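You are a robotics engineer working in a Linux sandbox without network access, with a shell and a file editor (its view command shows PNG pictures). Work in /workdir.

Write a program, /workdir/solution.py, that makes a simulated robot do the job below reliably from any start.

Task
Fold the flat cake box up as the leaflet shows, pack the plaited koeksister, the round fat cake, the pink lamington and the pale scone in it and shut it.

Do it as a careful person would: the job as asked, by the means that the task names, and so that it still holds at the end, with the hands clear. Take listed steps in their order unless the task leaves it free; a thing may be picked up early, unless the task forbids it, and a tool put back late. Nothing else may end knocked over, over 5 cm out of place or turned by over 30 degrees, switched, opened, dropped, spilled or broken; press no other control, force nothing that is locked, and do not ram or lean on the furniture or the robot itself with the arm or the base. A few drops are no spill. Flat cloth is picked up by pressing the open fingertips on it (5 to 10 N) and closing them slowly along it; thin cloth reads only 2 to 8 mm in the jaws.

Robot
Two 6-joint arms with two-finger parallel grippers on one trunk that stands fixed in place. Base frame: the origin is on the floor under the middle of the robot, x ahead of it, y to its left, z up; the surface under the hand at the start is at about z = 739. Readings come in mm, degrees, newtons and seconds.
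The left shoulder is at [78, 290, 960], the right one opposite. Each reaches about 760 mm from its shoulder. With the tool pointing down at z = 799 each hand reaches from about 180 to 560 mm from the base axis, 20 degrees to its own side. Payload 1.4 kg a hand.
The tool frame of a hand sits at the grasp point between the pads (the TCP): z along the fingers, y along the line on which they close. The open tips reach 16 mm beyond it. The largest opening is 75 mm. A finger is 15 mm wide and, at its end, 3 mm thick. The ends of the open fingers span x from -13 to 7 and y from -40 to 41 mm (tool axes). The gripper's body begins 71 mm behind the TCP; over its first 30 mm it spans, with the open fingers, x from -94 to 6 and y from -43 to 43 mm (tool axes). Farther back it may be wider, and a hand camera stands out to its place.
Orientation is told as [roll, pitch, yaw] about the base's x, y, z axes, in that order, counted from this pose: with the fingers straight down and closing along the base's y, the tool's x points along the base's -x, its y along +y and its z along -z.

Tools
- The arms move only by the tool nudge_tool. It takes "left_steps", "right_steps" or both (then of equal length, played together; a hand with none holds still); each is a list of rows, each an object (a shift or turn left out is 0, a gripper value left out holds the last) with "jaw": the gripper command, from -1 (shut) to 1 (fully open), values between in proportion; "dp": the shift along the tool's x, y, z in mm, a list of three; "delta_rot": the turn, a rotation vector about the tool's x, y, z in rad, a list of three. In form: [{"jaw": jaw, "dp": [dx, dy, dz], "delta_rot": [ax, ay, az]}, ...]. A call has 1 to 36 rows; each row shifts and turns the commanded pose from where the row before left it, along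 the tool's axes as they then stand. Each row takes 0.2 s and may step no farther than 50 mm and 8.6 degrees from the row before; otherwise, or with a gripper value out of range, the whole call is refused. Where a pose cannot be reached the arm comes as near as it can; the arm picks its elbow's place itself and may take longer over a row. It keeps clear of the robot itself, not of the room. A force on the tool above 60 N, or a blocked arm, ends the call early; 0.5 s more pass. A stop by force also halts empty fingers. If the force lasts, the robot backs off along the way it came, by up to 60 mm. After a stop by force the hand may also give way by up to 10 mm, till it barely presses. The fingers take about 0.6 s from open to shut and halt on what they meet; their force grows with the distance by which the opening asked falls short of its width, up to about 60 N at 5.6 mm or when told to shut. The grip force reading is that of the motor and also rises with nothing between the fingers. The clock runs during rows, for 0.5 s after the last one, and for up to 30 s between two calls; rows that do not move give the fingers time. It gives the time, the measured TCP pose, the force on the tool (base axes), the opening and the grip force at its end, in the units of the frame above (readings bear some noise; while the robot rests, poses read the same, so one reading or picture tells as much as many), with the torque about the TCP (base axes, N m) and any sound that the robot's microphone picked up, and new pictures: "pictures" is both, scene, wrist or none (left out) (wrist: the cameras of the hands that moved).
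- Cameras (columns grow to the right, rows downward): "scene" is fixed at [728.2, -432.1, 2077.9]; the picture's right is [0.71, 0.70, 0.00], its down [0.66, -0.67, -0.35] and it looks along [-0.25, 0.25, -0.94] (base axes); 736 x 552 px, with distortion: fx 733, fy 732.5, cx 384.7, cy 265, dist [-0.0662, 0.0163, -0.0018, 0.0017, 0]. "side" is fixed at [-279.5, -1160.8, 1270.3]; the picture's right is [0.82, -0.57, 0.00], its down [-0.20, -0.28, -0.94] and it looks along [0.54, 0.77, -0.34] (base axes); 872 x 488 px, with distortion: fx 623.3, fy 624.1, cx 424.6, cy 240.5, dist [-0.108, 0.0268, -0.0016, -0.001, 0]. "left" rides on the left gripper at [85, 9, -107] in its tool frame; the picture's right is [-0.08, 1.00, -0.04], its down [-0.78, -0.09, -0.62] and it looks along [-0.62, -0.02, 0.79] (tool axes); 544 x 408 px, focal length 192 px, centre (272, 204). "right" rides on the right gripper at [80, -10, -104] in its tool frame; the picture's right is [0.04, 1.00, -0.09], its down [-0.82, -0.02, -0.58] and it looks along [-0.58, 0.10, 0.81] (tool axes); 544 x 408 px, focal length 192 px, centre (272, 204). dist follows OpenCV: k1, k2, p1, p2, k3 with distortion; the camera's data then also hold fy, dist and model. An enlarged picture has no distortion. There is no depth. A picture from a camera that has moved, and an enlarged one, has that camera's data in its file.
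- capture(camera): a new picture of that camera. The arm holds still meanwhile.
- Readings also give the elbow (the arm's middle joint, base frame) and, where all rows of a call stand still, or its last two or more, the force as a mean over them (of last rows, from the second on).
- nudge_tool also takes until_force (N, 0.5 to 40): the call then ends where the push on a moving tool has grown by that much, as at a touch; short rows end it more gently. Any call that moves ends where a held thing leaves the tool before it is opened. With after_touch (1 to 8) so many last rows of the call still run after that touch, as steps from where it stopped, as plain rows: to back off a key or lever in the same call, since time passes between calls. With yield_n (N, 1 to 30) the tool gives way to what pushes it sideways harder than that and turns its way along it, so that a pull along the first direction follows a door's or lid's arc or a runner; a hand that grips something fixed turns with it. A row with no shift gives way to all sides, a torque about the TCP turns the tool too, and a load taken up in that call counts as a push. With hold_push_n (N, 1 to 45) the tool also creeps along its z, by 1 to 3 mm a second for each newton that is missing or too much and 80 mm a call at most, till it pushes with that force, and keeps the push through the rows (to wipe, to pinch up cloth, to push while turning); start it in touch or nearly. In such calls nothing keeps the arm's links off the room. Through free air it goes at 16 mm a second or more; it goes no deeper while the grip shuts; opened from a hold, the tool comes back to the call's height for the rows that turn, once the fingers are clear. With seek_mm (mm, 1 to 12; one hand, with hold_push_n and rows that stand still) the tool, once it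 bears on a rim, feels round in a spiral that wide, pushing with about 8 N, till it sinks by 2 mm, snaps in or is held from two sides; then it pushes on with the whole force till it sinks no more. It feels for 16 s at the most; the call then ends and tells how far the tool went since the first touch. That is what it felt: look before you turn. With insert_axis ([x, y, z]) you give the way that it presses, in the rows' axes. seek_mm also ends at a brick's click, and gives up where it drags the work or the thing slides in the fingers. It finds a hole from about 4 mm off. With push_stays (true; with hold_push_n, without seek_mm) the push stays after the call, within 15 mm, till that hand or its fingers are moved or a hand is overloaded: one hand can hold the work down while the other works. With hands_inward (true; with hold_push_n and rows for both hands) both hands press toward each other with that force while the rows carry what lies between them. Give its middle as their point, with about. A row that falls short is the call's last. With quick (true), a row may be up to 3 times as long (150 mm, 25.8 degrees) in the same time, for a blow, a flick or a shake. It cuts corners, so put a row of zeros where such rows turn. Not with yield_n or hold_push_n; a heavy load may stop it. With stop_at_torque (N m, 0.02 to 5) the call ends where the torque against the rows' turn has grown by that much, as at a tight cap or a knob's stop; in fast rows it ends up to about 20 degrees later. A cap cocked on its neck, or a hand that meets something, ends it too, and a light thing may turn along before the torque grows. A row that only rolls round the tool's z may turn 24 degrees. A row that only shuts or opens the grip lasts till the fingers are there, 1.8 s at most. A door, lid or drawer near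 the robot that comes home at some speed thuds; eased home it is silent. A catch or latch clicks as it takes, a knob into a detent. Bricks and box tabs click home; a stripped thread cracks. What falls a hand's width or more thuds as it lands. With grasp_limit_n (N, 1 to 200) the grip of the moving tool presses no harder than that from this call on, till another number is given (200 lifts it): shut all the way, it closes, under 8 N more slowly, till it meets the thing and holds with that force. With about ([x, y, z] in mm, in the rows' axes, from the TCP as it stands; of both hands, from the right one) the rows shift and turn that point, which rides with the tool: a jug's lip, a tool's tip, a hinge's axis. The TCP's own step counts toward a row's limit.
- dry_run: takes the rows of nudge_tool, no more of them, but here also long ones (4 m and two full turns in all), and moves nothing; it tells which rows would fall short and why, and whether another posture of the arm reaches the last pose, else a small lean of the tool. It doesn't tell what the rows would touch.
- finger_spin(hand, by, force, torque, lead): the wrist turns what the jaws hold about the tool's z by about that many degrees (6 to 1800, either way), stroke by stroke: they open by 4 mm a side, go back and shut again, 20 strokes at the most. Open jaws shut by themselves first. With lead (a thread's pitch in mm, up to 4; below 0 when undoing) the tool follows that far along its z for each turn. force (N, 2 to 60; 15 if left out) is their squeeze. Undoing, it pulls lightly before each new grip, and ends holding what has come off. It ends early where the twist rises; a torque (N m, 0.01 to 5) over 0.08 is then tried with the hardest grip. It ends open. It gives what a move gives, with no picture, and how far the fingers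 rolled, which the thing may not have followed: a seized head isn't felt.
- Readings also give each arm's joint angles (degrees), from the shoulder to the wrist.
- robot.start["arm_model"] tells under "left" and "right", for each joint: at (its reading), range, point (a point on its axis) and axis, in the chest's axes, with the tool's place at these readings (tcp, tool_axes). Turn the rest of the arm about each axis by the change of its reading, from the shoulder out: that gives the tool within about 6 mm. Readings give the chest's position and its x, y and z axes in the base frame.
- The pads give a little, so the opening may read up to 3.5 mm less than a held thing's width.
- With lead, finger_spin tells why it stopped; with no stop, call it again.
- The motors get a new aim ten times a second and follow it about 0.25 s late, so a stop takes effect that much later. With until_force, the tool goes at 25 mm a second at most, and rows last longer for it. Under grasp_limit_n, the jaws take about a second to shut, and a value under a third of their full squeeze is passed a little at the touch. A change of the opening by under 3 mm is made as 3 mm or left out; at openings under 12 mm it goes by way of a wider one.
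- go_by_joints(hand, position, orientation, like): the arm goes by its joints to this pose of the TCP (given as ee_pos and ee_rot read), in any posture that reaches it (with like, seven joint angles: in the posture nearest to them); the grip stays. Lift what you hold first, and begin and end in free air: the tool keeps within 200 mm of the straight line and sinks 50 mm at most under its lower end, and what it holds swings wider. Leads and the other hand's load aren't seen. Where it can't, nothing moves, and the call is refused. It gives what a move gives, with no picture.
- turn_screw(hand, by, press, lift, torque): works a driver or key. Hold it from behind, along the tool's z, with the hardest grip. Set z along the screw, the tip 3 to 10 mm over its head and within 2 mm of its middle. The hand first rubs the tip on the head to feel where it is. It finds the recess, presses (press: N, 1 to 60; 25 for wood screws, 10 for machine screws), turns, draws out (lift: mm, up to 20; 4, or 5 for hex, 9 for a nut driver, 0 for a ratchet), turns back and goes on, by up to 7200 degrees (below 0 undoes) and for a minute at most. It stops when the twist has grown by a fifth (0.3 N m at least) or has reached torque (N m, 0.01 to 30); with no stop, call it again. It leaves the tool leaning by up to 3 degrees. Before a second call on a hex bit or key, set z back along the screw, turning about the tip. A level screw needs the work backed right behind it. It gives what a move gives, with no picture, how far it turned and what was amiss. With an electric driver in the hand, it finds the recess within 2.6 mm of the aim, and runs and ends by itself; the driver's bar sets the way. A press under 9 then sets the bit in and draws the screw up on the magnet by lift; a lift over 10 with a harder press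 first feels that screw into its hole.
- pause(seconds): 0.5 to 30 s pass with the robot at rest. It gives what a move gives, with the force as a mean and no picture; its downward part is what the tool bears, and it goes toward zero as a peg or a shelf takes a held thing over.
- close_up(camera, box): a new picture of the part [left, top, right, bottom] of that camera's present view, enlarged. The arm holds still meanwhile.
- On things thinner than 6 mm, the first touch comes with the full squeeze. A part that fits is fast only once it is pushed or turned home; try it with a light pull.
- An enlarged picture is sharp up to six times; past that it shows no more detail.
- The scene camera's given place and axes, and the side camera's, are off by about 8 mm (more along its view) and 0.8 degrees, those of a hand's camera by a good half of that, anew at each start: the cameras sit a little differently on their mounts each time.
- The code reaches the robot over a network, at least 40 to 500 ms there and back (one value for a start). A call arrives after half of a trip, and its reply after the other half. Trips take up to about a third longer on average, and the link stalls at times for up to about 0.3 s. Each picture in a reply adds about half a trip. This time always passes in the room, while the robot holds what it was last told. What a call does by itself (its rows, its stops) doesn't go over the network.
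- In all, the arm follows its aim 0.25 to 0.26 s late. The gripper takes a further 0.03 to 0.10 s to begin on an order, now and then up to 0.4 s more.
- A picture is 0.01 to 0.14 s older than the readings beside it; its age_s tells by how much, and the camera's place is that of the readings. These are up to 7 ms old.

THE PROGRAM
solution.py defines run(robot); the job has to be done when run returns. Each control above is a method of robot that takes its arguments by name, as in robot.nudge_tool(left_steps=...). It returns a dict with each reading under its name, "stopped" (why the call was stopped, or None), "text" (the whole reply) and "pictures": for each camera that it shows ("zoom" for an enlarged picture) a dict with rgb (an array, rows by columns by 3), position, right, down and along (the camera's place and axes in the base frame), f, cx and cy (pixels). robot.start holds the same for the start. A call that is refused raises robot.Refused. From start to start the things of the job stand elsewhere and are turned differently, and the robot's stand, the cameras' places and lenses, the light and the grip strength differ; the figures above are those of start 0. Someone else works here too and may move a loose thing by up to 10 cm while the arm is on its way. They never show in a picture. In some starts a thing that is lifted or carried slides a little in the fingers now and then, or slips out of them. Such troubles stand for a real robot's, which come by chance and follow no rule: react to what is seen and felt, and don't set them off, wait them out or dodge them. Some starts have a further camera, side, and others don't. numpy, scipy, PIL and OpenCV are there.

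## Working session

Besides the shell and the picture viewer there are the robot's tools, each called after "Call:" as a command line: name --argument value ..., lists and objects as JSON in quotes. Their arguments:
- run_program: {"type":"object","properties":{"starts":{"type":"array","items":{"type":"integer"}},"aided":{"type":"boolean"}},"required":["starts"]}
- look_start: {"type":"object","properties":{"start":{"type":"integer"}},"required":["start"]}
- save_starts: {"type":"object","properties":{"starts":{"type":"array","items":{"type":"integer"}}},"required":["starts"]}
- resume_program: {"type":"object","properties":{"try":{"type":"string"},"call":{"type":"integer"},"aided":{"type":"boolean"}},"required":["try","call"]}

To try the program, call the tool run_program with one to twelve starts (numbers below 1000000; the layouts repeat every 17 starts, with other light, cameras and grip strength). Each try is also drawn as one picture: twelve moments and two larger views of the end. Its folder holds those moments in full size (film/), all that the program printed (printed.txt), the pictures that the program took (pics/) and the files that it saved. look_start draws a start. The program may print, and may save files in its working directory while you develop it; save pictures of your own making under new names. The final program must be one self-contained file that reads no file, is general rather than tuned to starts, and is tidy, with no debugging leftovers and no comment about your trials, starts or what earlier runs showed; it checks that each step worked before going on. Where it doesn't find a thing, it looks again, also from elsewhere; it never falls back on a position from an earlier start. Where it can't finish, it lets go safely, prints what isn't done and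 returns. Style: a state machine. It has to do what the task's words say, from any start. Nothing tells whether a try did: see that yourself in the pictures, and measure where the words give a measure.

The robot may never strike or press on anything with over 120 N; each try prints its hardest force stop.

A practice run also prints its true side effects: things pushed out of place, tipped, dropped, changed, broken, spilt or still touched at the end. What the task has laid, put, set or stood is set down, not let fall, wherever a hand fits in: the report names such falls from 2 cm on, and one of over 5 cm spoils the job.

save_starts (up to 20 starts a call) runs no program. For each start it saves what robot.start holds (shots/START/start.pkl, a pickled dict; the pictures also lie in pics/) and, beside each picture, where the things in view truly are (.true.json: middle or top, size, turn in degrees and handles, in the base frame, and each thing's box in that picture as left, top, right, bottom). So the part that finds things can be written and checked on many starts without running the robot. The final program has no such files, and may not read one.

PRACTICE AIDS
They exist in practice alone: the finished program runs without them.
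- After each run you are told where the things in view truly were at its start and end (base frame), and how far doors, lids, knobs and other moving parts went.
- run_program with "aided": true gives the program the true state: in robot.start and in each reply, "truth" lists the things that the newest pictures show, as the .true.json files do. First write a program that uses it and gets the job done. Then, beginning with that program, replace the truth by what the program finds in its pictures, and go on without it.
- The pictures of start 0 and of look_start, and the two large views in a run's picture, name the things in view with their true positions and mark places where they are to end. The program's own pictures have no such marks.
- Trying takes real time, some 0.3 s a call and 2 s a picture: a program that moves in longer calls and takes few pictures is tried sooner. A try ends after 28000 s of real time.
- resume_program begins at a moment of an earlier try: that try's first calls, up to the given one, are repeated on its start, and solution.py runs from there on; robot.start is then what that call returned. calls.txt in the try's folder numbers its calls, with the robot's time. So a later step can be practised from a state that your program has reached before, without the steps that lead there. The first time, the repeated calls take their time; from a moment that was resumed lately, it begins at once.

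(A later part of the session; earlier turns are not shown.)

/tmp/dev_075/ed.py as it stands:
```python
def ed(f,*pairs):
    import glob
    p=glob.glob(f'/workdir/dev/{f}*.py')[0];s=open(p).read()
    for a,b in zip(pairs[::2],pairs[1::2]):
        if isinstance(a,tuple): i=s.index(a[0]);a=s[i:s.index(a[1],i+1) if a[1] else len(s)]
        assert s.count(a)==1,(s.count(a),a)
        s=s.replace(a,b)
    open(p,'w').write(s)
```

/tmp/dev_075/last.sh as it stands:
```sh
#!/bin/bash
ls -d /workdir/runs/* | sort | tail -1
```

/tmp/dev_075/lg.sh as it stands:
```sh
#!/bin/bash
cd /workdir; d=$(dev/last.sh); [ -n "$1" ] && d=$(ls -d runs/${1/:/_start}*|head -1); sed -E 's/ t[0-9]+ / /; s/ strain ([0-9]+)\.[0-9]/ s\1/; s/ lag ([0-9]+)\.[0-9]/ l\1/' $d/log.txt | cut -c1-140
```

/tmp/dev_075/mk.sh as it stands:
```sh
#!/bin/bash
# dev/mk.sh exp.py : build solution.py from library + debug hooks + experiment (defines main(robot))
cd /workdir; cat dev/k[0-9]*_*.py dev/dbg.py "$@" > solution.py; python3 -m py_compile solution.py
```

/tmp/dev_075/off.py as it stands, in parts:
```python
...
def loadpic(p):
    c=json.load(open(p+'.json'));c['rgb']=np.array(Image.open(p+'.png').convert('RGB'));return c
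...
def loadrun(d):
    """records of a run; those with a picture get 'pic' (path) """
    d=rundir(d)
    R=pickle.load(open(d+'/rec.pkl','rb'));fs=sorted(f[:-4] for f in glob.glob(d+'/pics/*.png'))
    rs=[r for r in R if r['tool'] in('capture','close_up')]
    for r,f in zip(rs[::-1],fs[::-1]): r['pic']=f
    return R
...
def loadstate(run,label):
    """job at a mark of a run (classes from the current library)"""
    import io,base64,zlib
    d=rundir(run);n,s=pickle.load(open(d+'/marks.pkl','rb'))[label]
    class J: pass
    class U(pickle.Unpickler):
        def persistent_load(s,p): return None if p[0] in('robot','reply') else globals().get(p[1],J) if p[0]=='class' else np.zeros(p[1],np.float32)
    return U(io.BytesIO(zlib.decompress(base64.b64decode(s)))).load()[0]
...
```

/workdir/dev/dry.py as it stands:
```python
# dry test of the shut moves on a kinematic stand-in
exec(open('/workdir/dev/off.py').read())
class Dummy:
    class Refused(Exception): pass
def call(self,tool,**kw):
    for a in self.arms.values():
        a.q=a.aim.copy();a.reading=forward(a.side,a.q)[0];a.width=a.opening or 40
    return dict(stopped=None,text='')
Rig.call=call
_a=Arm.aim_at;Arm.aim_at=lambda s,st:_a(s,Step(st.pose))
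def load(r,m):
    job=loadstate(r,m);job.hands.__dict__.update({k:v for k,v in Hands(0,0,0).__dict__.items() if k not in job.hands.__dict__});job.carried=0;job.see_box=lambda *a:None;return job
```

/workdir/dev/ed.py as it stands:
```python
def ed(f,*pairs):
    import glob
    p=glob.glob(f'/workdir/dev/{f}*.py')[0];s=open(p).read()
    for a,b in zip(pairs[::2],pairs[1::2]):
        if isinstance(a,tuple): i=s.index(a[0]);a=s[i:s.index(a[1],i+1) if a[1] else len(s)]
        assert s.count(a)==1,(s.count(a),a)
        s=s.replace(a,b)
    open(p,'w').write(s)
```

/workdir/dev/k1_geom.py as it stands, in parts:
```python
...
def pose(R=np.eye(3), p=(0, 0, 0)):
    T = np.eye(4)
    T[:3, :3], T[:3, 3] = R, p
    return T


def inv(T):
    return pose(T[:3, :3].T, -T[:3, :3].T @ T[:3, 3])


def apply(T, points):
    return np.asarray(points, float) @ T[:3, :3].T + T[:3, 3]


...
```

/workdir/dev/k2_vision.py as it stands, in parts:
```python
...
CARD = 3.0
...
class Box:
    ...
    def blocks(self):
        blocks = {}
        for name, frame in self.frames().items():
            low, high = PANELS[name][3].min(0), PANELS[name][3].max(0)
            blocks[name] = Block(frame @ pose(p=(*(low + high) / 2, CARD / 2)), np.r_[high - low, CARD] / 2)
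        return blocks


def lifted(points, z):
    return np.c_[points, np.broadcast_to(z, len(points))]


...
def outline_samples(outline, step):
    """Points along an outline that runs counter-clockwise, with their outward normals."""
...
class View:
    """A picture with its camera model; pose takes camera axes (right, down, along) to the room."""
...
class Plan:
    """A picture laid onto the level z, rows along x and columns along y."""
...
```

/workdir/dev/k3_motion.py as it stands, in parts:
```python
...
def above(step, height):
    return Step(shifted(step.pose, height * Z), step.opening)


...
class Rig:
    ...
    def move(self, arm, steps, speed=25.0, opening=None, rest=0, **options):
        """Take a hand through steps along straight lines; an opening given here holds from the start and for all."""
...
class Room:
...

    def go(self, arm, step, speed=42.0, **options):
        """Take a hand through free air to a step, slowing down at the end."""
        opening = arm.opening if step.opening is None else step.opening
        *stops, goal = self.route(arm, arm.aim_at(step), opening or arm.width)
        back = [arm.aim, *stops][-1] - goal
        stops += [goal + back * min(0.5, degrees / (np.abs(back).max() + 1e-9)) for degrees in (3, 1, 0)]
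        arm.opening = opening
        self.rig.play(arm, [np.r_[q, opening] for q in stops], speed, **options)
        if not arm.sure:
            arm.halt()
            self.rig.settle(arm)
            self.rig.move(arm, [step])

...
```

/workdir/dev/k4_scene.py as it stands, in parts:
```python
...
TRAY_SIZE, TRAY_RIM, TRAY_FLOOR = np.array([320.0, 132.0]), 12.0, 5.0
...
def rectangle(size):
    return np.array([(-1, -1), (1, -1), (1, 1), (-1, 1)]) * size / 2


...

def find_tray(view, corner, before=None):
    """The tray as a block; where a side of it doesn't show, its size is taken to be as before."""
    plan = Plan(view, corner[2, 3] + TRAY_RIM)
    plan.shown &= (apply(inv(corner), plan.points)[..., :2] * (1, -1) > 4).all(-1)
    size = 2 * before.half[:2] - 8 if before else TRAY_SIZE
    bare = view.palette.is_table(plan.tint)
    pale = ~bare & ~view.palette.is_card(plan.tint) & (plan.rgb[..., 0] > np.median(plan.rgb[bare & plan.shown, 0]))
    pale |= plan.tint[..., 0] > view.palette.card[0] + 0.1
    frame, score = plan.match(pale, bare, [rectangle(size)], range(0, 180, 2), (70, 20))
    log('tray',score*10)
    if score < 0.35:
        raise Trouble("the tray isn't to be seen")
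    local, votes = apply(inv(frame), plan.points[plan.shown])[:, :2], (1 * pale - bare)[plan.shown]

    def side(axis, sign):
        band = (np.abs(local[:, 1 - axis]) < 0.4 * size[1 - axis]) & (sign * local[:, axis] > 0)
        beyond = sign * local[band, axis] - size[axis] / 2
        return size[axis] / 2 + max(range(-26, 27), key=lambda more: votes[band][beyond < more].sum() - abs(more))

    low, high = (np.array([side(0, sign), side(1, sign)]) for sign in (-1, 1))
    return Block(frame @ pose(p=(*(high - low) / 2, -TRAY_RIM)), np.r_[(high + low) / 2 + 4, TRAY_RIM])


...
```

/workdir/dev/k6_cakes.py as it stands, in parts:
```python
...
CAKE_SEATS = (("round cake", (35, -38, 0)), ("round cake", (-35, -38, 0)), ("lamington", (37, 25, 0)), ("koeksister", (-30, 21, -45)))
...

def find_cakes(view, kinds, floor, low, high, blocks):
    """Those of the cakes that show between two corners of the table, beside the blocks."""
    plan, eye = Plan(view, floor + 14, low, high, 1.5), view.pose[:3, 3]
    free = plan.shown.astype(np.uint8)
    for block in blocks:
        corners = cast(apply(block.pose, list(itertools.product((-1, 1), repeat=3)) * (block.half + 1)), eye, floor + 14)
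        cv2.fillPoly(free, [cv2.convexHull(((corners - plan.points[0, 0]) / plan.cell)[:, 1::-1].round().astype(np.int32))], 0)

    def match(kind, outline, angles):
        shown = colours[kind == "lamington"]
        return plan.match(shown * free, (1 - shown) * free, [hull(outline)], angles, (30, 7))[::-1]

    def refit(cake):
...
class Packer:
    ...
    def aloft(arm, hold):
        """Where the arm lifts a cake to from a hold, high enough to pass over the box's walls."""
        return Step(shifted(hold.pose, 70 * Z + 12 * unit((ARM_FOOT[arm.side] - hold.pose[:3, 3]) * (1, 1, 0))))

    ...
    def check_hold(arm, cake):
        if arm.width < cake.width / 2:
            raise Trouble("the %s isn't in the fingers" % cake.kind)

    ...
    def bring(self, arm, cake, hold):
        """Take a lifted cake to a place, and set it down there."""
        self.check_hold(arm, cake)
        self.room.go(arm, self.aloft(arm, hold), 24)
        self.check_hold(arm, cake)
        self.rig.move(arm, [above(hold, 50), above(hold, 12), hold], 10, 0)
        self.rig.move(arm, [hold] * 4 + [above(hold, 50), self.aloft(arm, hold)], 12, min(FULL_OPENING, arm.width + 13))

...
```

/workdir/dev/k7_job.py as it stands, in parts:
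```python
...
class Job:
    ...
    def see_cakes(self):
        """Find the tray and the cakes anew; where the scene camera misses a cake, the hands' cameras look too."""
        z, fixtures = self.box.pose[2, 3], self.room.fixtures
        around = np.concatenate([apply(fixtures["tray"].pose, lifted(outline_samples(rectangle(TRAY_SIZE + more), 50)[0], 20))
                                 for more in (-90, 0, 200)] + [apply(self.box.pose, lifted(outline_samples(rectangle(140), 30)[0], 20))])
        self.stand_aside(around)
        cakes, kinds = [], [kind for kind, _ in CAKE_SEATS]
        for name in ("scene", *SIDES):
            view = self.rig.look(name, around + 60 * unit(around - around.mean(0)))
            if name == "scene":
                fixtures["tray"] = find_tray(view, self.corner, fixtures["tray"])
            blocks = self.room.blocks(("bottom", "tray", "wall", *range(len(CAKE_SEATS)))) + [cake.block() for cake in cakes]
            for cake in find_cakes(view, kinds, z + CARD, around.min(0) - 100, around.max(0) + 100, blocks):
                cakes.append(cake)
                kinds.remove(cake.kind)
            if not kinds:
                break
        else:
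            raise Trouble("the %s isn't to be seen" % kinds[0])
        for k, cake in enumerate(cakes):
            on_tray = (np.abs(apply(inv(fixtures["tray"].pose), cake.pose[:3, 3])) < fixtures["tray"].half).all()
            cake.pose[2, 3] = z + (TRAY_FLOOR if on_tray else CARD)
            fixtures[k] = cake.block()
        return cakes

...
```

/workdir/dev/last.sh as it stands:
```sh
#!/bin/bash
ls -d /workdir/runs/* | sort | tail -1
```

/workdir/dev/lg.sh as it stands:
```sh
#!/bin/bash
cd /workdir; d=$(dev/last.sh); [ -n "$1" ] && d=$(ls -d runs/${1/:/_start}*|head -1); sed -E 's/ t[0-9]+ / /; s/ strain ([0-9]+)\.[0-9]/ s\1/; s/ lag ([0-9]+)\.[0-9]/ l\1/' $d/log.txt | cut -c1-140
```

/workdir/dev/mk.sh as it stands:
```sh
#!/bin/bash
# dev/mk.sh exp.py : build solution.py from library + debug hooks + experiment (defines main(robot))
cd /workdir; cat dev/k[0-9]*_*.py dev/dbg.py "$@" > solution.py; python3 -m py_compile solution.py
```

View /workdir/pics/m.png

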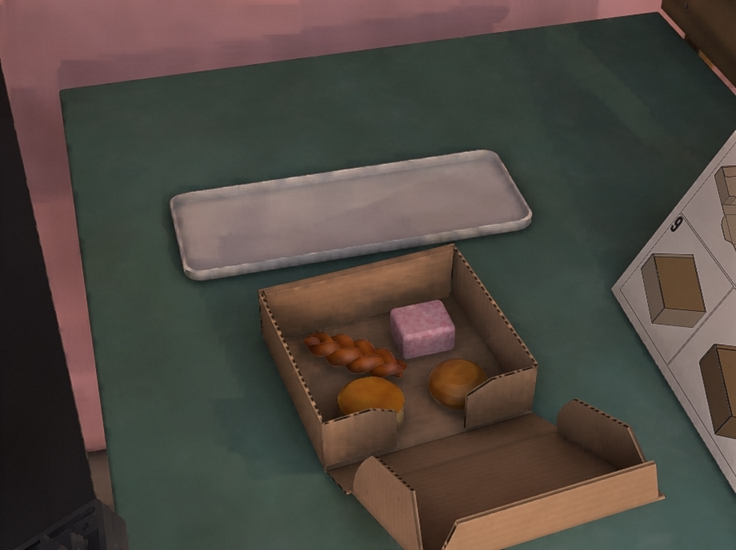

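```bash
cd /workdir; python3 - <<'EOF'
exec(open('dev/ed.py').read())
ed('k4',
'''def find_tray(view, corner, before=None):''','''def over_table(corner, points):
    return (apply(inv(corner), points)[..., :2] * (1, -1) > 4).all(-1)


def find_tray(view, corner, before=None):''',
'    plan.shown &= (apply(inv(corner), plan.points)[..., :2] * (1, -1) > 4).all(-1)\n','    plan.shown &= over_table(corner, plan.points)\n')
ed('k6',
'''def find_cakes(view, kinds, floor, low, high, blocks):
    """Those of the cakes that show between two corners of the table, beside the blocks."""
    plan, eye = Plan(view, floor + 14, low, high, 1.5), view.pose[:3, 3]
    free = plan.shown.astype(np.uint8)
''','''def find_cakes(view, kinds, corner, around, blocks):
    """Those of the cakes that show on the table around the given points, beside the blocks."""
    floor, eye = corner[2, 3] + CARD, view.pose[:3, 3]
    plan = Plan(view, floor + 14, around.min(0) - 100, around.max(0) + 100, 1.5)
    free = (plan.shown & over_table(corner, plan.points)).astype(np.uint8)
''',
'''        self.room.go(arm, self.aloft(arm, hold), 24)
        self.check_hold(arm, cake)
        self.rig.move(arm, [above(hold, 50), above(hold, 12), hold], 10, 0)
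''','''        self.room.go(arm, self.aloft(arm, hold), 24, [above(hold, 52), above(hold, 44)])
        self.check_hold(arm, cake)
        self.rig.move(arm, [above(hold, 12), hold], 10, 0)
''')
ed('k3',
'''    def go(self, arm, step, speed=42.0, **options):
        """Take a hand through free air to a step, slowing down at the end."""''',
'''    def go(self, arm, step, speed=42.0, onward=(), **options):
        """Take a hand through free air to a step, slowing down as it gets there, and then through any steps close by."""''',
'''for degrees in (3, 1, 0)]
''','''for degrees in (3, 1, 0)]
        stops += map(arm.aim_at, onward)
''')
ed('k7',
'''self.room.blocks(("bottom", "tray", "wall", *range(len(CAKE_SEATS))))''','''self.room.blocks(("bottom", "tray", "wall", *range(len(CAKE_SEATS))))''',
'find_cakes(view, kinds, z + CARD, around.min(0) - 100, around.max(0) + 100, blocks)','find_cakes(view, kinds, self.corner, around, blocks)')
EOF
sed -n '/^def table_corner/,/^def find_leaflet/p' dev/k4_scene.py; grep -n "box.pose =\|box.pose\[2, 3\] =" dev/k*.py; sed -n '/^def fit_camera_to_blank/,/^def /p' dev/k2_vision.py
```

```text
def table_corner(top):
    """The frame of the table's near left corner, from points on its top; x points away from the robot, y to the left."""
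    def reaches(angle):
        return ((((480, -200) - top[:, :2]) @ heading(angle)[:2]).max(), ((top[:, :2] - (560, 100)) @ heading(angle + 90)[:2]).max())

    R = turn(Z, min(np.arange(-15, 15.1, 0.5), key=lambda angle: np.dot(reaches(angle), (2, 1))))
    return pose(R, R @ ((top @ R)[:, 0].min(), max((top @ R)[:, 1].max(), ARM_FOOT["left"] @ R[:, 1] + 100), top[0, 2]))


def find_leaflet(plan, palette, tray):
dev/k4_track.py:260:    box.pose = tracker.pose
dev/k5_fold.py:414:        self.box.pose = shifted(self.box.pose, 0.7 * by)
dev/k5_fold.py:433:        self.box.pose = to
dev/k7_job.py:83:        before, self.box.pose = self.box.pose, view.pose @ inv(camera)
dev/k7_job.py:129:        self.box.pose = search_blank(whole, TABLE_Z)[0]
dev/k7_job.py:135:        self.box.pose = pose(turn(Z, bearing(seen[:, 0])), (*seen[:2, 3], (2 * TABLE_Z + seen[2, 3]) / 3))
def fit_camera_to_blank(view, camera, reaches=(14, 8, 4, 3), level=False):
    """The camera's pose in the box frame, from a rough one, or None; with level, its height and tilt are known."""
    def moved(v):
        return slid(v) @ camera if level else camera @ small_pose(v)

    def misses(v):
        return np.r_[((view.project(points, moved(v)) - pixels) * normals).sum(1), v / 40]

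    for reach in reaches:
        points, pixels, normals = rim_matches(view, camera, reach)
        if len(points) < 70:
            return None
        fit = least_squares(misses, np.zeros(3 if level else 6), loss="soft_l1" if reach > 6 else "cauchy", f_scale=reach / 6)
        camera = moved(fit.x)
    log('  rim',len(points),int((np.abs(fit.fun) < 1.0).sum()))
    return camera if (np.abs(fit.fun) < 1.0).mean() > 0.8 else NoneTraceback (most recent call last):
  File "<stdin>", line 2, in <module>
  File "<string>", line 6, in ed
AssertionError: (0, 'def find_tray(view, corner, before=None):')
```

```bash
cd /workdir; python3 - <<'EOF'
exec(open('dev/ed.py').read())
ed('k4_scene',
'''def find_tray(view, corner, before=None):''','''def over_table(corner, points):
    return (apply(inv(corner), points)[..., :2] * (1, -1) > 4).all(-1)


def find_tray(view, corner, before=None):''',
'    plan.shown &= (apply(inv(corner), plan.points)[..., :2] * (1, -1) > 4).all(-1)\n','    plan.shown &= over_table(corner, plan.points)\n')
ed('k6',
'''def find_cakes(view, kinds, floor, low, high, blocks):
    """Those of the cakes that show between two corners of the table, beside the blocks."""
    plan, eye = Plan(view, floor + 14, low, high, 1.5), view.pose[:3, 3]
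    free = plan.shown.astype(np.uint8)
''','''def find_cakes(view, kinds, corner, around, blocks):
    """Those of the cakes that show on the table around the given points, beside the blocks."""
    floor, eye = corner[2, 3] + CARD, view.pose[:3, 3]
    plan = Plan(view, floor + 14, around.min(0) - 100, around.max(0) + 100, 1.5)
    free = (plan.shown & over_table(corner, plan.points)).astype(np.uint8)
''',
'''        self.room.go(arm, self.aloft(arm, hold), 24)
        self.check_hold(arm, cake)
        self.rig.move(arm, [above(hold, 50), above(hold, 12), hold], 10, 0)
''','''        self.room.go(arm, self.aloft(arm, hold), 24, [above(hold, 52), above(hold, 44)])
        self.check_hold(arm, cake)
        self.rig.move(arm, [above(hold, 12), hold], 10, 0)
''')
ed('k3',
'''    def go(self, arm, step, speed=42.0, **options):
        """Take a hand through free air to a step, slowing down at the end."""''',
'''    def go(self, arm, step, speed=42.0, onward=(), **options):
        """Take a hand through free air to a step, slowing down as it gets there, and then through any steps close by."""''',
'''for degrees in (3, 1, 0)]
''','''for degrees in (3, 1, 0)]
        stops += map(arm.aim_at, onward)
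''')
ed('k7',
'find_cakes(view, kinds, z + CARD, around.min(0) - 100, around.max(0) + 100, blocks)','find_cakes(view, kinds, self.corner, around, blocks)')
EOF
grep -n "room.go(.*, [0-9]*, " dev/k*.py | head; cat > /tmp/c.py <<'EOF'
import os;os.environ['OMP_NUM_THREADS']=os.environ['OPENBLAS_NUM_THREADS']='1'
exec(open('/workdir/dev/off.py').read());cv2.setNumThreads(1)
CK={'plaited koeksister':'koeksister','round fat cake':'round cake','pink lamington':'lamington','pale scone':'round cake'}
SC=[]
def log(*a):
    if len(a)==4 and a[0]=='  ': SC.append(a[3]/10)
def one(d):
    run=d[14:17]+':'+d[23:];R=loadrun(run);M=pickle.load(open(d+'/marks.pkl','rb'));out=[];job=None
    for m,(n,_) in M.items():
        if not re.fullmatch(r'raise_back|pack\d+',m): continue
        job=loadstate(run,m)
        i=next((i for i,r in enumerate(R[:-1]) if r['n']>n and r['tool']=='close_up' and r['kw']['camera']=='scene' and R[i+1]['kw'].get('camera')!='right'),None)
        if i is None or R[i]['n']>n+4: continue
        r=R[i];cam=job.rig.cameras['scene'];v=View(loadpic(r['pic']),cam.palette);v.pose=cam.pose;SC.clear();fx=job.room.fixtures
        around=np.concatenate([apply(fx["tray"].pose,lifted(outline_samples(rectangle(TRAY_SIZE+200),50)[0],20)),job.box.pose[None,:3,3]-70,job.box.pose[None,:3,3]+70])
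        got=find_cakes(v,[k for k,_ in CAKE_SEATS],job.corner,around,job.room.blocks(("bottom","tray","wall",0,1,2,3)))
        e=[min([np.linalg.norm((g.pose[:3,3]-apply(job.W,r['truth'][k]['centre']))[:2]) for g in got if g.kind==kd],default=99) for k,kd in CK.items()]
        out.append(f'{max(e):.0f}/{min(SC)*100:.0f}')
    if job is None: return run
    P=apply(inv(job.corner)@job.W,[R[1]['truth'][k]['centre'] for k in CK])
    return f"{run} in x{P[:,0].min():.0f} y{-P[:,1].max():.0f} dz{job.corner[2,3]-job.box.pose[2,3]:.1f} "+' '.join(out[:9])
import multiprocessing as mp
with mp.Pool(2) as p:
    for s in p.imap(one,[d for r in sys.argv[1:] for d in sorted(glob.glob(f'/workdir/runs/{r}_start*'))]): print(s)
EOF
python3 /tmp/c.py 082 085 086
```

```text
dev/k5_fold.py:226:        self.room.go(arm, scoop(stance, now, 10, 32), grasp_limit_n=FULL_GRIP)
dev/k6_cakes.py:230:        self.room.go(arm, self.aloft(arm, hold), 24, [above(hold, 52), above(hold, 44)])
082:205 in x376 y252 dz-0.0 5/87 5/86 3/87 3/84 3/83 4/82 3/75
082:210 in x353 y134 dz0.0 4/84 4/84 4/83 4/83 4/83 4/82 5/75
082:211 in x302 y110 dz-0.0 3/86 4/86 3/84 3/77 3/74 3/72
082:212 in x179 y152 dz0.0 3/85 2/85 3/84 3/84 3/84 2/82
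082:213 in x140 y295 dz0.0 3/88 3/87 4/86 4/86 3/82
082:214 in x108 y110 dz-0.0 6/85 7/85 4/82 4/80 4/82 3/80
082:215 in x283 y163 dz-0.0 4/88 3/88 3/88 3/88 3/88
082:216 in x312 y157 dz0.0 5/87 4/89 4/89 5/83 3/83 2/85 2/84 3/83 3/85
082:221 in x220 y154 dz0.0 3/79 4/80 4/80 2/74 2/71
082:222 in x379 y235 dz0.0 4/87 5/88 4/87 4/77 4/79 4/79 5/73
085:210 in x353 y134 dz-0.0 3/84 3/84 3/85 5/85 5/82 3/84
085:213 in x140 y295 dz0.0 4/88 3/86 3/86 3/85 2/82
085:216 in x312 y157 dz-0.0 5/88 4/87 3/80 3/84 4/80 3/78 3/80 3/84
085:222 in x379 y235 dz-0.0 4/87 5/89 4/84 5/81 5/81 4/70 5/70
085:223 in x146 y225 dz0.0 4/90 4/88 5/85 4/84 4/86
085:224 in x184 y207 dz0.0 5/87 4/86 4/80 4/78 5/77 4/77 4/80
085:225 in x164 y143 dz0.0 4/89 4/89 4/86 3/85 2/85
085:226 in x126 y171 dz0.0 6/75 6/76 6/75 7/76 4/72
085:227 in x352 y154 dz0.0 6/85 5/84 4/85 5/85 4/83 5/82 4/83 3/75
085:228 in x303 y130 dz0.0 4/87 4/87 4/87 3/85 4/84 3/84
086:210 in x353 y134 dz0.0 4/85 4/85 4/85 4/85 4/84 2/78
086:222 in x379 y235 dz0.0 4/87 4/88 4/79 5/79 5/80 5/77 3/75
086:223 in x146 y225 dz0.0 4/89 2/89 4/82 4/81 4/82 3/79
086:229 in x175 y158 dz-0.0 2/88 3/88 3/87 3/87 3/87 2/87 3/86
086:230 in x137 y293 dz-0.0 15/73 14/70 7/58 7/58 7/49 6/49 6/50 7/49 6/53
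086:231 in x108 y116 dz-0.0 5/83 4/72 4/75 4/73 3/77 3/76 4/73
086:232 in x282 y161 dz0.0 3/87 4/87 4/85 5/85 3/84
086:233 in x313 y158 dz-0.0 5/85 5/83 4/86 3/81 4/81 3/82
086:234 in x128 y188 dz-0.0 4/83 4/81 2/81 2/77 2/80
086:235 in x201 y118 dz0.0 3/87 3/89 3/86 3/85 3/84
```

```bash
cd /workdir; for r in 086:233 085:216; do dev/lg.sh $r | grep -n -B14 -A3 "TROUBLE stopped" | grep -v ' l\[' | cut -d- -f2- | cut -c1-130; echo; done; sed -n '/^class Stance/,/    def flatten/p' dev/k5_fold.py
```

```text
#130 r[106 2 2] F[2 0 20] w61 g12 |439,-233 y2
#131 r[109 3 21] F[7 -1 19] w46 g15 |422,-236 y2 nS94 fS58
#132 (r w46 g14) |421,-236 y2 slid -7.3
#133 r[125 1 54] F[-10 1 1] w75 |423,-235 y2 fS29
#134 r[-199 12 202] F[2 0 0] w75
see q0.45 7s
== fold_sides8 137 cpu 50.7 276
stance far side 14.0 [86.5  0.   0. ] [-10.   0.   0.]
#138 r[100 3 50] F[-6 0 0] w75
#139 r[100 2 2] F[-4 0 21] w74
#140 r[101 2 1] F[-4 0 20] w61 g9 |424,-236 y2
#141 r[117 7 27] F[1 0 1] w44 |405,-238 y2 fS32 STOP:stopped in row 12 (right hand): the force on the tool passed
#142 r[107 5 17] F[-6 -1 2] w44
125:TROUBLE stopped in row 12 (right hand): the force on the tool passed its limit at 60 N (the readings are from after the stop);
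== fold_sides9 143 cpu 50.8 276
#145 r[93 0 83] F[0 -1 -2] w75 |403,-238 y3

#131 r[105 2 16] F[6 -2 21] w44 |436,-234 y1 fS14
#132 r[93 2 11] F[6 -1 16] w20 |435,-234 y1
#133 slid -9.4
#134 r[119 3 38] F[-11 -2 0] w75 |437,-233 y1
#135 r[-212 8 202] F[2 1 1] w75
see q0.54 6s
== fold_sides7 138 cpu 43.7 284
stance far side 14.0 [86.5  0.   0. ] [-10.   0.   0.]
#139 r[109 4 37] F[9 1 -1] w75
#140 r[105 3 1] F[-5 0 22] w74
#141 r[107 3 1] F[2 0 21] w60 g9 |438,-233 y1
#142 r[119 9 19] F[-3 -1 7] w47 |432,-234 y1 fS14 STOP:stopped in row 22 (right hand): the force on the tool passed
#143 r[115 6 14] F[-4 0 2] w47 |433,-234 y1
122:TROUBLE stopped in row 22 (right hand): the force on the tool passed its limit at 60 N (the readings are from after the stop);
== fold_sides8 144 cpu 43.9 284
#146 r[104 4 80] F[-1 0 -1] w75 |430,-235 y2

class Stance:
    """How a hand stands at a crease. The frame has x along the crease, y toward the panel's edge, z up from the table."""

    def __init__(self, frame, back, pitch):
        self.frame, self.axes = frame, attitude(back, pitch)
        self.tip = TIP + 5.5 * np.clip(pitch / 5, -1, 1) * X

    def step(self, y, z, roll, width=0.0, finger=MIDDLE, inward=0.0, down=0.0):
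        """One fingertip at (y, z), the hand leaning inward by roll, and pushing inward and down with so many newtons."""
        part = self.tip + finger * width / 2 * self.axes[1]
        return Step(self.frame @ placed(turn(X, roll) @ self.axes, (0, y, z), part), width,
                    self.frame[:3, :3] @ (0, -inward, -down), part)

    def place(self, arm, finger):
        """Where one of the arm's fingertips is now, as (y, z)."""
        return apply(inv(self.frame) @ arm.pose, self.tip + finger * arm.width / 2 * self.axes[1])[1:]


def touch_down(hand):
    """The steps that bring a fingertip gently down on the card and press on it; hand(force) gives each."""
    return [above(hand(0), 5), *map(hand, (0, 0.1, 3, 20))]


class Hands:
    """The moves that fold card."""

    def __init__(self, rig, room, box):
        self.rig, self.room, self.box = rig, room, box
        self.slick, self.push, self.restraint = False, 7.0, Counter()

    def crease_frame(self, name, along=0.0):
        _, point, axis, outline = PANELS[name]
        middle = point + axis * (along + axis[:2] @ ((outline.min(0) + outline.max(0)) / 2 - point[:2]))
        return self.box.pose @ pose(np.array([axis, cross(Z, axis), Z]).T, middle * (1, 1, 0))

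    def edge(self, name):
        """How far out from its crease, and how high above it, a panel's free edge is."""
        last = {"top": "inner", "front": "top"}.get(name, name)
        _, point, axis, outline = PANELS[last]
        corner = outline[np.argmax(outline @ cross(Z, axis)[:2])]
        return apply(inv(self.crease_frame(name)) @ self.box.frames()[last], (*corner, CARD / 2))[1:] - (0, CARD / 2)

    def slope(self, name):
        return bearing(self.edge(name))

    def expect(self, name, angle):
        self.box.folds.update({"top": 0.35 * angle, "inner": 0.65 * angle} if name == "top" else {name: angle})

    def stance(self, arm, name, steps, choices=None, moving=None):
        """The easiest way for the arm to stand at a crease and take steps(stance)."""
        (places, pitches, backs), best = (*(choices or STANCES[name]), (180, 0))[:3], (-np.inf, None)
        for (k, along), (m, pitch), back in itertools.product(enumerate(places), enumerate(pitches), backs):
            if best[0] < 14 - 1.5 * (k + m):
                stance = Stance(self.crease_frame(name, along), back, pitch)
                ease = self.room.ease(arm, steps(stance), moving or [n for n in PANELS if name in lineage(n)])
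                best = max(best, (min(ease, 14) - 1.5 * (k + m) - 100 * (ease < 0), stance), key=lambda pair: pair[0])
        if best[0] < -50:
            raise OutOfReach("the %s hand can't get at the %s" % (arm.side, name))
        self.box.touched.append(name)
        log('stance',name,best[0],apply(inv(self.box.pose),best[1].frame[:3,3]),best[1].axes[:,0]*10)
        return best[1]

    def note_slide(self, arm, stance, name, inside):
        """Gives how far inside a crease the standing fingertip has got; where the box slid along, the arm holds back more next time."""
        now = -stance.place(arm, INNER)[0]
        self.restraint[name] = np.clip(self.restraint[name] + (now - inside - 12) / 10, 0, 7)
        log('  slid',now-inside)
        return now

    def pry(self, arm, name, most=None):
        """Stand one fingertip on the card behind a crease, pinch the panel's edge with the other, and lever it up, if
        need be to a given angle at most. An edge that has slipped is taken with the fingertip's whole width, and by turns
        pinched harder, or, as slick pads need it, pinched less and pushed by the arm for as long as the box stays put."""
        reach, height = self.edge(name)
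        slipped = self.box.touched.count(name) if height < 6 else 0
        self.slick |= slipped > 1
        squeeze, push = (22, 3) if slipped % 2 else (11, self.push) if self.slick else (16 if height < 6 else 12, 3)
        top = 27.0 if slipped and name == "top" else 38.0
        inside = np.clip(67 - reach, 11, 16 if height < 6 else 45)
        wide = min(FULL_OPENING, inside + reach + 8)
        lean = -np.degrees(1.5 * CARD / (wide - 8))

        def hand(stance, width, roll, down=0.0, inward=0.0):
            return stance.step(-inside, 0 if down else CARD, roll, width, INNER, inward, down)

        def inward(roll):
            return (np.interp(roll, (22, 34), (push, 3))
                    - np.interp(roll, (12, 38), (0, self.restraint[name] + 2 * name.startswith("near"))))

        stance = self.stance(arm, name, lambda s: [above(hand(s, wide, lean), height + 22), hand(s, wide, lean, 24),
                                                   hand(s, reach, top - 6, 22)], slipped and (STANCES[name][0], (0,)))
        top = min(top, top + arm.joints(hand(stance, reach, top, 22))[1] / 1.5)
        press = max([24] + [down for down in (28, 33) if height < 14 and self.room.ease(arm, [hand(stance, wide, lean, down)], PANELS) > 0])
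        shut = inside * cosd(top) + np.hypot(reach, height) * cosd(most - top) if most else 0
        way = [(15, 70), (13, 40), (1, 20)] if name == "front" else [(0, height + 25)]
        way = [stance.step(out - inside, z, lean, wide, INNER) for out, z in way]
        self.room.go(arm, way[0], grasp_limit_n=FULL_GRIP)
        self.rig.move(arm, way[1:] + touch_down(lambda down: hand(stance, wide, lean, down)), 20, rest=1)
        for _ in range(6):
            width = arm.width
            self.rig.move(arm, [hand(stance, width - 8, lean, *((press, push) if push > 3 else (21,)))], 20, shut, 3, grasp_limit_n=squeeze)
            if width - arm.width < 0.5 or arm.grip > 0.6 * squeeze:
                break
        slow = np.r_[np.arange(lean, 4, 0.5 if height < 6 else 2), np.arange(4, 20, 1.2)] if height < 14 else [4]
        rolls, width = np.r_[slow, np.arange(top, slow[-1], -3.5)[::-1]], arm.width
        for part in np.split(rolls, np.searchsorted(rolls, (0, 6) if push > 3 else ())):
            self.rig.move(arm, [hand(stance, width - inside * roll / 55, roll, np.interp(roll, (14, 38), (press, 22)), inward(roll))
                                for roll in part], 30, shut)
            if push > 3 and -stance.place(arm, INNER)[0] > inside + 16:
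                push, self.push = 3, (push + 3) / 2
                log('  push',self.push)
        self.rig.wait(3)
        inside = self.note_slide(arm, stance, name, inside)
        top += min(0, arm.joints(hand(stance, arm.width, top))[1])
        self.rig.move(arm, [hand(stance, arm.width + more, top - 1, 16 - more / 2) for more in (4, 8, 13)]
                      + [hand(stance, width, roll, 8) for width, roll in np.linspace((arm.width + 13, top), (FULL_OPENING, 20), 6)[1:]]
                      + [hand(stance, FULL_OPENING, 15), above(hand(stance, FULL_OPENING, 5), height + 32)], 20)
        self.expect(name, 24 + 0.85 * np.degrees(np.arctan2(height, reach)))

    def take(self, arm, name, later):
        """Take a raised panel by its faces, in a stance that allows the later steps; gives that and the panel's angle."""
        reach, height = self.edge(name)
        now, length = np.degrees(np.arctan2(height, reach)), np.hypot(reach, height)
        first = min(max(now - 90, -22), now - 56)
        spread = length * sind(90 + first - now)

        def astride(stance):
            return [stance.step(reach + 11, height + 16, first / 3, reach + 18, OUTER),
                    stance.step(reach + 10, height - 6, first * 0.7, (reach + spread) / 2 + 18, OUTER),
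                    stance.step(reach + 8 + (height - 4) * sind(first), max(4, 14 + spread * sind(first)), first, spread + 17, OUTER)]

        stance = self.stance(arm, name, lambda s: astride(s) + later(s))
        self.room.go(arm, astride(stance)[0], grasp_limit_n=FULL_GRIP)
        self.rig.move(arm, astride(stance)[1:], 15)
        self.rig.move(arm, [stance.step(-16 * sind(first), CARD / 2 + 16 * cosd(first), first)], 6, 0, 4, grasp_limit_n=40)
        return stance, first + 90

    def crease_inner(self, arm, angle=128.0):
        """Take the raised inner wall by its faces, and fold it over while its crease is pressed on the table."""
        def hand(stance, fold, down=0.0):
            return stance.step(16 * cosd(fold), CARD / 2 + 16 * sind(fold), fold - 90, down=down)

        stance, now = self.take(arm, "inner", lambda s: [hand(s, 68, 16), hand(s, angle - 4, 16)])
        self.rig.move(arm, [hand(stance, fold, 16) for fold in np.linspace(now, angle, 12)], 20, rest=1)
        self.rig.wait(4)
        self.rig.move(arm, [hand(stance, fold, 16) for fold in np.linspace(angle, 80, 6)] + [hand(stance, 80)], 20)
        self.rig.move(arm, [hand(stance, 80)] * 3 + [withdrawn(hand(stance, 80), 55)], opening=40)
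        self.box.folds.update(top=8.0, inner=0.57 * angle)

    def flatten(self, arm, name, angle, hold=0):
```

```bash
cd /workdir; dev/mk.sh dev/x5.py; python3 /tmp/p.py 086:223 2>&1 | tail -3
```

```text
086:223 l:r6 l:r0 l:l0 T105/20 l:k0 T105/20 13s
```

Call:
run_program --starts '[236,237,238,239,240,241,242,243,244,245]' --aided true

```text
start 236: the program ran to its end; ended at 1683 s after 675 calls; force stops 0; side effects: none; picture: runs/087_start236/film.png
truly, at the start (base frame, mm): flat cake box middle [467.0, -192.0, 750.0], turned 144.0 degrees; plaited koeksister middle [426.0, 120.0, 762.0], turned -31.0 degrees; flat cake box inside top [466.0, -194.0, 751.0], turned 144.0 degrees; round fat cake middle [422.0, 192.0, 766.0], turned 60.0 degrees; pink lamington middle [424.0, 260.0, 766.0], turned 8.0 degrees; pale scone middle [386.0, 328.0, 765.0], turned -100.0 degrees; flat cake box right side middle [376.0, -126.0, 750.0], turned to 0.0 degrees (shut 90.0, open 0.0); enamel cake tray middle [409.0, 232.0, 754.0], turned 3.0 degrees; flat cake box right back ear middle [313.0, -212.0, 750.0], turned to 0.0 degrees (shut 90.0, open 0.0); flat cake box right front ear middle [440.0, -39.0, 750.0], turned to -0.0 degrees (shut 90.0, open 0.0); flat cake box back wall middle [403.0, -279.0, 750.0], turned to -0.0 degrees (shut 90.0, open 0.0); flat cake box front wall middle [530.0, -106.0, 750.0], turned to -0.0 degrees (shut 90.0, open 0.0); flat cake box right lid wing middle [259.0, -304.0, 750.0], turned to 0.0 degrees (shut 90.0, open 0.0); flat cake box wall top middle [547.0, -82.0, 750.0], turned to -0.0 degrees (shut 90.0, open 0.0); flat cake box inner wall middle [564.0, -59.0, 750.0], turned to -0.0 degrees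 (shut 90.0, open 0.0); flat cake box lid middle [343.0, -361.0, 750.0], turned to 0.0 degrees (shut 90.0, open 0.0)
truly, at the end (base frame, mm): flat cake box middle [399.0, -133.0, 750.0], turned 178.0 degrees; plaited koeksister middle [372.0, -112.0, 761.0], turned -45.0 degrees; flat cake box inside top [399.0, -135.0, 751.0], turned 178.0 degrees; round fat cake middle [436.0, -177.0, 765.0], turned 45.0 degrees; pink lamington middle [437.0, -112.0, 765.0], turned -92.0 degrees; pale scone middle [363.0, -174.0, 764.0], turned 99.0 degrees; flat cake box right back ear middle [338.0, -209.0, 775.0], turned to 91.3 degrees (shut 90.0, open 0.0); flat cake box back wall middle [396.0, -215.0, 775.0], turned to 88.5 degrees (shut 90.0, open 0.0); flat cake box right lid wing middle [320.0, -133.0, 780.0], turned to 98.4 degrees (shut 90.0, open 0.0); flat cake box lid middle [399.0, -139.0, 800.0], turned to 92.0 degrees (shut 90.0, open 0.0); flat cake box right side middle [312.0, -130.0, 775.0], turned to 89.3 degrees (shut 90.0, open 0.0); flat cake box left back ear middle [455.0, -214.0, 775.0], turned to 89.5 degrees (shut 90.0, open 0.0); enamel cake tray middle [412.0, 232.0, 754.0], turned 4.0 degrees; flat cake box right front ear middle [344.0, -53.0, 775.0], turned to 89.6 degrees (shut 90.0, open 0.0); flat cake box wall top middle [402.0, -55.0, 801.0], turned to 88.9 degrees (shut 90.0, open 0.0); flat cake box left lid wing middle [478.0, -139.0, 781.0], turned to 100.2 degrees (shut 90.0, open 0.0)
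truly, parts that move: flat cake box right side turns from 90 (shut) to 0 (open) degrees: 0 at the start, 0 to 160.5 on the way, 89.3 at the end; flat cake box right back ear turns from 90 (shut) to 0 (open) degrees: 0 at the start, -76.8 to 157.7 on the way, 91.3 at the end; flat cake box right front ear turns from 90 (shut) to 0 (open) degrees: -0 at the start, -76.8 to 157.6 on the way, 89.6 at the end; flat cake box back wall turns from 90 (shut) to 0 (open) degrees: -0 at the start, -0.3 to 90.5 on the way, 88.5 at the end; flat cake box front wall turns from 90 (shut) to 0 (open) degrees: -0 at the start, -4.4 to 93.1 on the way, 89.4 at the end; flat cake box right lid wing turns from 90 (shut) to 0 (open) degrees: 0 at the start, 0 to 165.8 on the way, 98.4 at the end; flat cake box wall top turns from 90 (shut) to 0 (open) degrees: -0 at the start, -0.5 to 90.4 on the way, 88.9 at the end; flat cake box inner wall turns from 90 (shut) to 0 (open) degrees: -0 at the start, -0 to 128.5 on the way, 90.3 at the end
Trouble in locking the front wall: something holds the left hand back
Trouble in packing the cakes: the round cake isn't in the fingers
The box is folded, packed and shut.

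start 237: the program ran to its end; ended at 1478 s after 603 calls; force stops 0; side effects: cake lamington was dropped, not set down; pink lamington was let fall 5 cm into its place; picture: runs/087_start237/film.png
truly, at the start (base frame, mm): flat cake box middle [425.0, -161.0, 744.0], turned 170.0 degrees; plaited koeksister middle [507.0, 145.0, 756.0], turned 33.0 degrees; flat cake box inside top [425.0, -163.0, 745.0], turned 170.0 degrees; round fat cake middle [321.0, 291.0, 761.0], turned -87.0 degrees; pink lamington middle [374.0, 252.0, 759.0], turned -103.0 degrees; pale scone middle [431.0, 198.0, 760.0], turned -85.0 degrees; flat cake box right front ear middle [333.0, -36.0, 744.0], turned to -0.0 degrees (shut 90.0, open 0.0); flat cake box right side middle [315.0, -142.0, 744.0], turned to 0.0 degrees (shut 90.0, open 0.0); enamel cake tray middle [413.0, 222.0, 748.0], turned 43.0 degrees; flat cake box front wall middle [444.0, -56.0, 744.0], turned to -0.0 degrees (shut 90.0, open 0.0); flat cake box wall top middle [449.0, -27.0, 744.0], turned to -0.0 degrees (shut 90.0, open 0.0); flat cake box right back ear middle [296.0, -247.0, 744.0], turned to 0.0 degrees (shut 90.0, open 0.0); flat cake box inner wall middle [453.0, 1.0, 744.0], turned to -0.0 degrees (shut 90.0, open 0.0); flat cake box back wall middle [407.0, -267.0, 744.0], turned to -0.0 degrees (shut 90.0, open 0.0); flat cake box left front ear middle [554.0, -75.0, 744.0], turned to -0.0 degrees (shut 90.0, open 0.0); flat cake box left side middle [536.0, -181.0, 744.0], turned to 0.0 degrees (shut 90.0, open 0.0)
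truly, at the end (base frame, mm): flat cake box middle [412.0, -140.0, 744.0], turned 179.0 degrees; plaited koeksister middle [383.0, -119.0, 756.0], turned -47.0 degrees; flat cake box inside top [412.0, -141.0, 745.0], turned 179.0 degrees; round fat cake middle [447.0, -180.0, 760.0], turned -133.0 degrees; pink lamington middle [447.0, -102.0, 759.0], turned 166.0 degrees; pale scone middle [374.0, -182.0, 759.0], turned -106.0 degrees; flat cake box right back ear middle [352.0, -217.0, 770.0], turned to 89.5 degrees (shut 90.0, open 0.0); flat cake box right lid wing middle [333.0, -142.0, 774.0], turned to 98.9 degrees (shut 90.0, open 0.0); flat cake box right side middle [326.0, -137.0, 769.0], turned to 89.4 degrees (shut 90.0, open 0.0); flat cake box back wall middle [410.0, -222.0, 769.0], turned to 87.6 degrees (shut 90.0, open 0.0); flat cake box lid middle [412.0, -147.0, 793.0], turned to 93.5 degrees (shut 90.0, open 0.0); enamel cake tray middle [413.0, 222.0, 748.0], turned 43.0 degrees; flat cake box left back ear middle [469.0, -220.0, 770.0], turned to 89.5 degrees (shut 90.0, open 0.0); flat cake box right front ear middle [357.0, -60.0, 770.0], turned to 89.6 degrees (shut 90.0, open 0.0); flat cake box wall top middle [414.0, -61.0, 795.0], turned to 89.8 degrees (shut 90.0, open 0.0); flat cake box lid flap middle [414.0, -69.0, 771.0], turned to 86.3 degrees (shut 90.0, open 0.0)
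truly, parts that move: flat cake box right front ear turns from 90 (shut) to 0 (open) degrees: -0 at the start, -74.9 to 157.6 on the way, 89.6 at the end; flat cake box right side turns from 90 (shut) to 0 (open) degrees: 0 at the start, 0 to 159.9 on the way, 89.4 at the end; flat cake box front wall turns from 90 (shut) to 0 (open) degrees: -0 at the start, -0.8 to 90.8 on the way, 89.4 at the end; flat cake box wall top turns from 90 (shut) to 0 (open) degrees: -0 at the start, -0.5 to 91.2 on the way, 89.8 at the end; flat cake box right back ear turns from 90 (shut) to 0 (open) degrees: 0 at the start, -74.8 to 157.2 on the way, 89.5 at the end; flat cake box inner wall turns from 90 (shut) to 0 (open) degrees: -0 at the start, -0 to 129.7 on the way, 89.4 at the end; flat cake box back wall turns from 90 (shut) to 0 (open) degrees: -0 at the start, -1 to 90.5 on the way, 87.6 at the end; flat cake box left front ear turns from 90 (shut) to 0 (open) degrees: -0 at the start, -72.6 to 154.2 on the way, 89.6 at the end
Trouble in packing the cakes: the lamington isn't in the fingers
The box is folded, packed and shut.

start 238: the program ran to its end; ended at 2129 s after 841 calls; force stops 0; side effects: cake koeksister broken; picture: runs/087_start238/film.png
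truly, at the start (base frame, mm): flat cake box middle [359.0, -237.0, 740.0], turned 178.0 degrees; plaited koeksister middle [391.0, 74.0, 753.0], turned -19.0 degrees; flat cake box inside top [359.0, -239.0, 742.0], turned 178.0 degrees; round fat cake middle [437.0, 127.0, 758.0], turned -175.0 degrees; pink lamington middle [520.0, 161.0, 758.0], turned -27.0 degrees; pale scone middle [551.0, 233.0, 756.0], turned 106.0 degrees; enamel cake tray middle [485.0, 144.0, 745.0], turned -49.0 degrees; flat cake box right front ear middle [250.0, -126.0, 740.0], turned to -0.0 degrees (shut 90.0, open 0.0); flat cake box inner wall middle [364.0, -72.0, 740.0], turned to -0.0 degrees (shut 90.0, open 0.0); flat cake box wall top middle [363.0, -101.0, 740.0], turned to -0.0 degrees (shut 90.0, open 0.0); flat cake box front wall middle [362.0, -130.0, 740.0], turned to -0.0 degrees (shut 90.0, open 0.0); flat cake box right side middle [247.0, -234.0, 740.0], turned to 0.0 degrees (shut 90.0, open 0.0); flat cake box left front ear middle [474.0, -133.0, 740.0], turned to -0.0 degrees (shut 90.0, open 0.0); flat cake box right back ear middle [244.0, -340.0, 740.0], turned to 0.0 degrees (shut 90.0, open 0.0); flat cake box left side middle [471.0, -240.0, 740.0], turned to 0.0 degrees (shut 90.0, open 0.0); flat cake box back wall middle [356.0, -344.0, 740.0], turned to -0.0 degrees (shut 90.0, open 0.0)
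truly, at the end (base frame, mm): flat cake box middle [424.0, -124.0, 740.0], turned 179.0 degrees; plaited koeksister middle [396.0, -103.0, 752.0], turned -46.0 degrees; flat cake box inside top [424.0, -125.0, 742.0], turned 179.0 degrees; round fat cake middle [389.0, -162.0, 757.0], turned 177.0 degrees; pink lamington middle [461.0, -98.0, 756.0], turned -90.0 degrees; pale scone middle [461.0, -167.0, 755.0], turned 87.0 degrees; flat cake box right back ear middle [365.0, -201.0, 766.0], turned to 89.5 degrees (shut 90.0, open 0.0); flat cake box right lid wing middle [345.0, -126.0, 770.0], turned to 97.2 degrees (shut 90.0, open 0.0); flat cake box right side middle [338.0, -122.0, 766.0], turned to 89.4 degrees (shut 90.0, open 0.0); flat cake box lid middle [424.0, -131.0, 790.0], turned to 93.5 degrees (shut 90.0, open 0.0); flat cake box back wall middle [423.0, -206.0, 766.0], turned to 87.6 degrees (shut 90.0, open 0.0); flat cake box wall top middle [426.0, -45.0, 792.0], turned to 88.9 degrees (shut 90.0, open 0.0); flat cake box left back ear middle [481.0, -203.0, 765.0], turned to 89.5 degrees (shut 90.0, open 0.0); flat cake box lid flap middle [426.0, -53.0, 767.0], turned to 86.3 degrees (shut 90.0, open 0.0); flat cake box inner wall middle [426.0, -49.0, 767.0], turned to 90.3 degrees (shut 90.0, open 0.0); flat cake box front wall middle [426.0, -42.0, 766.0], turned to 89.4 degrees (shut 90.0, open 0.0)
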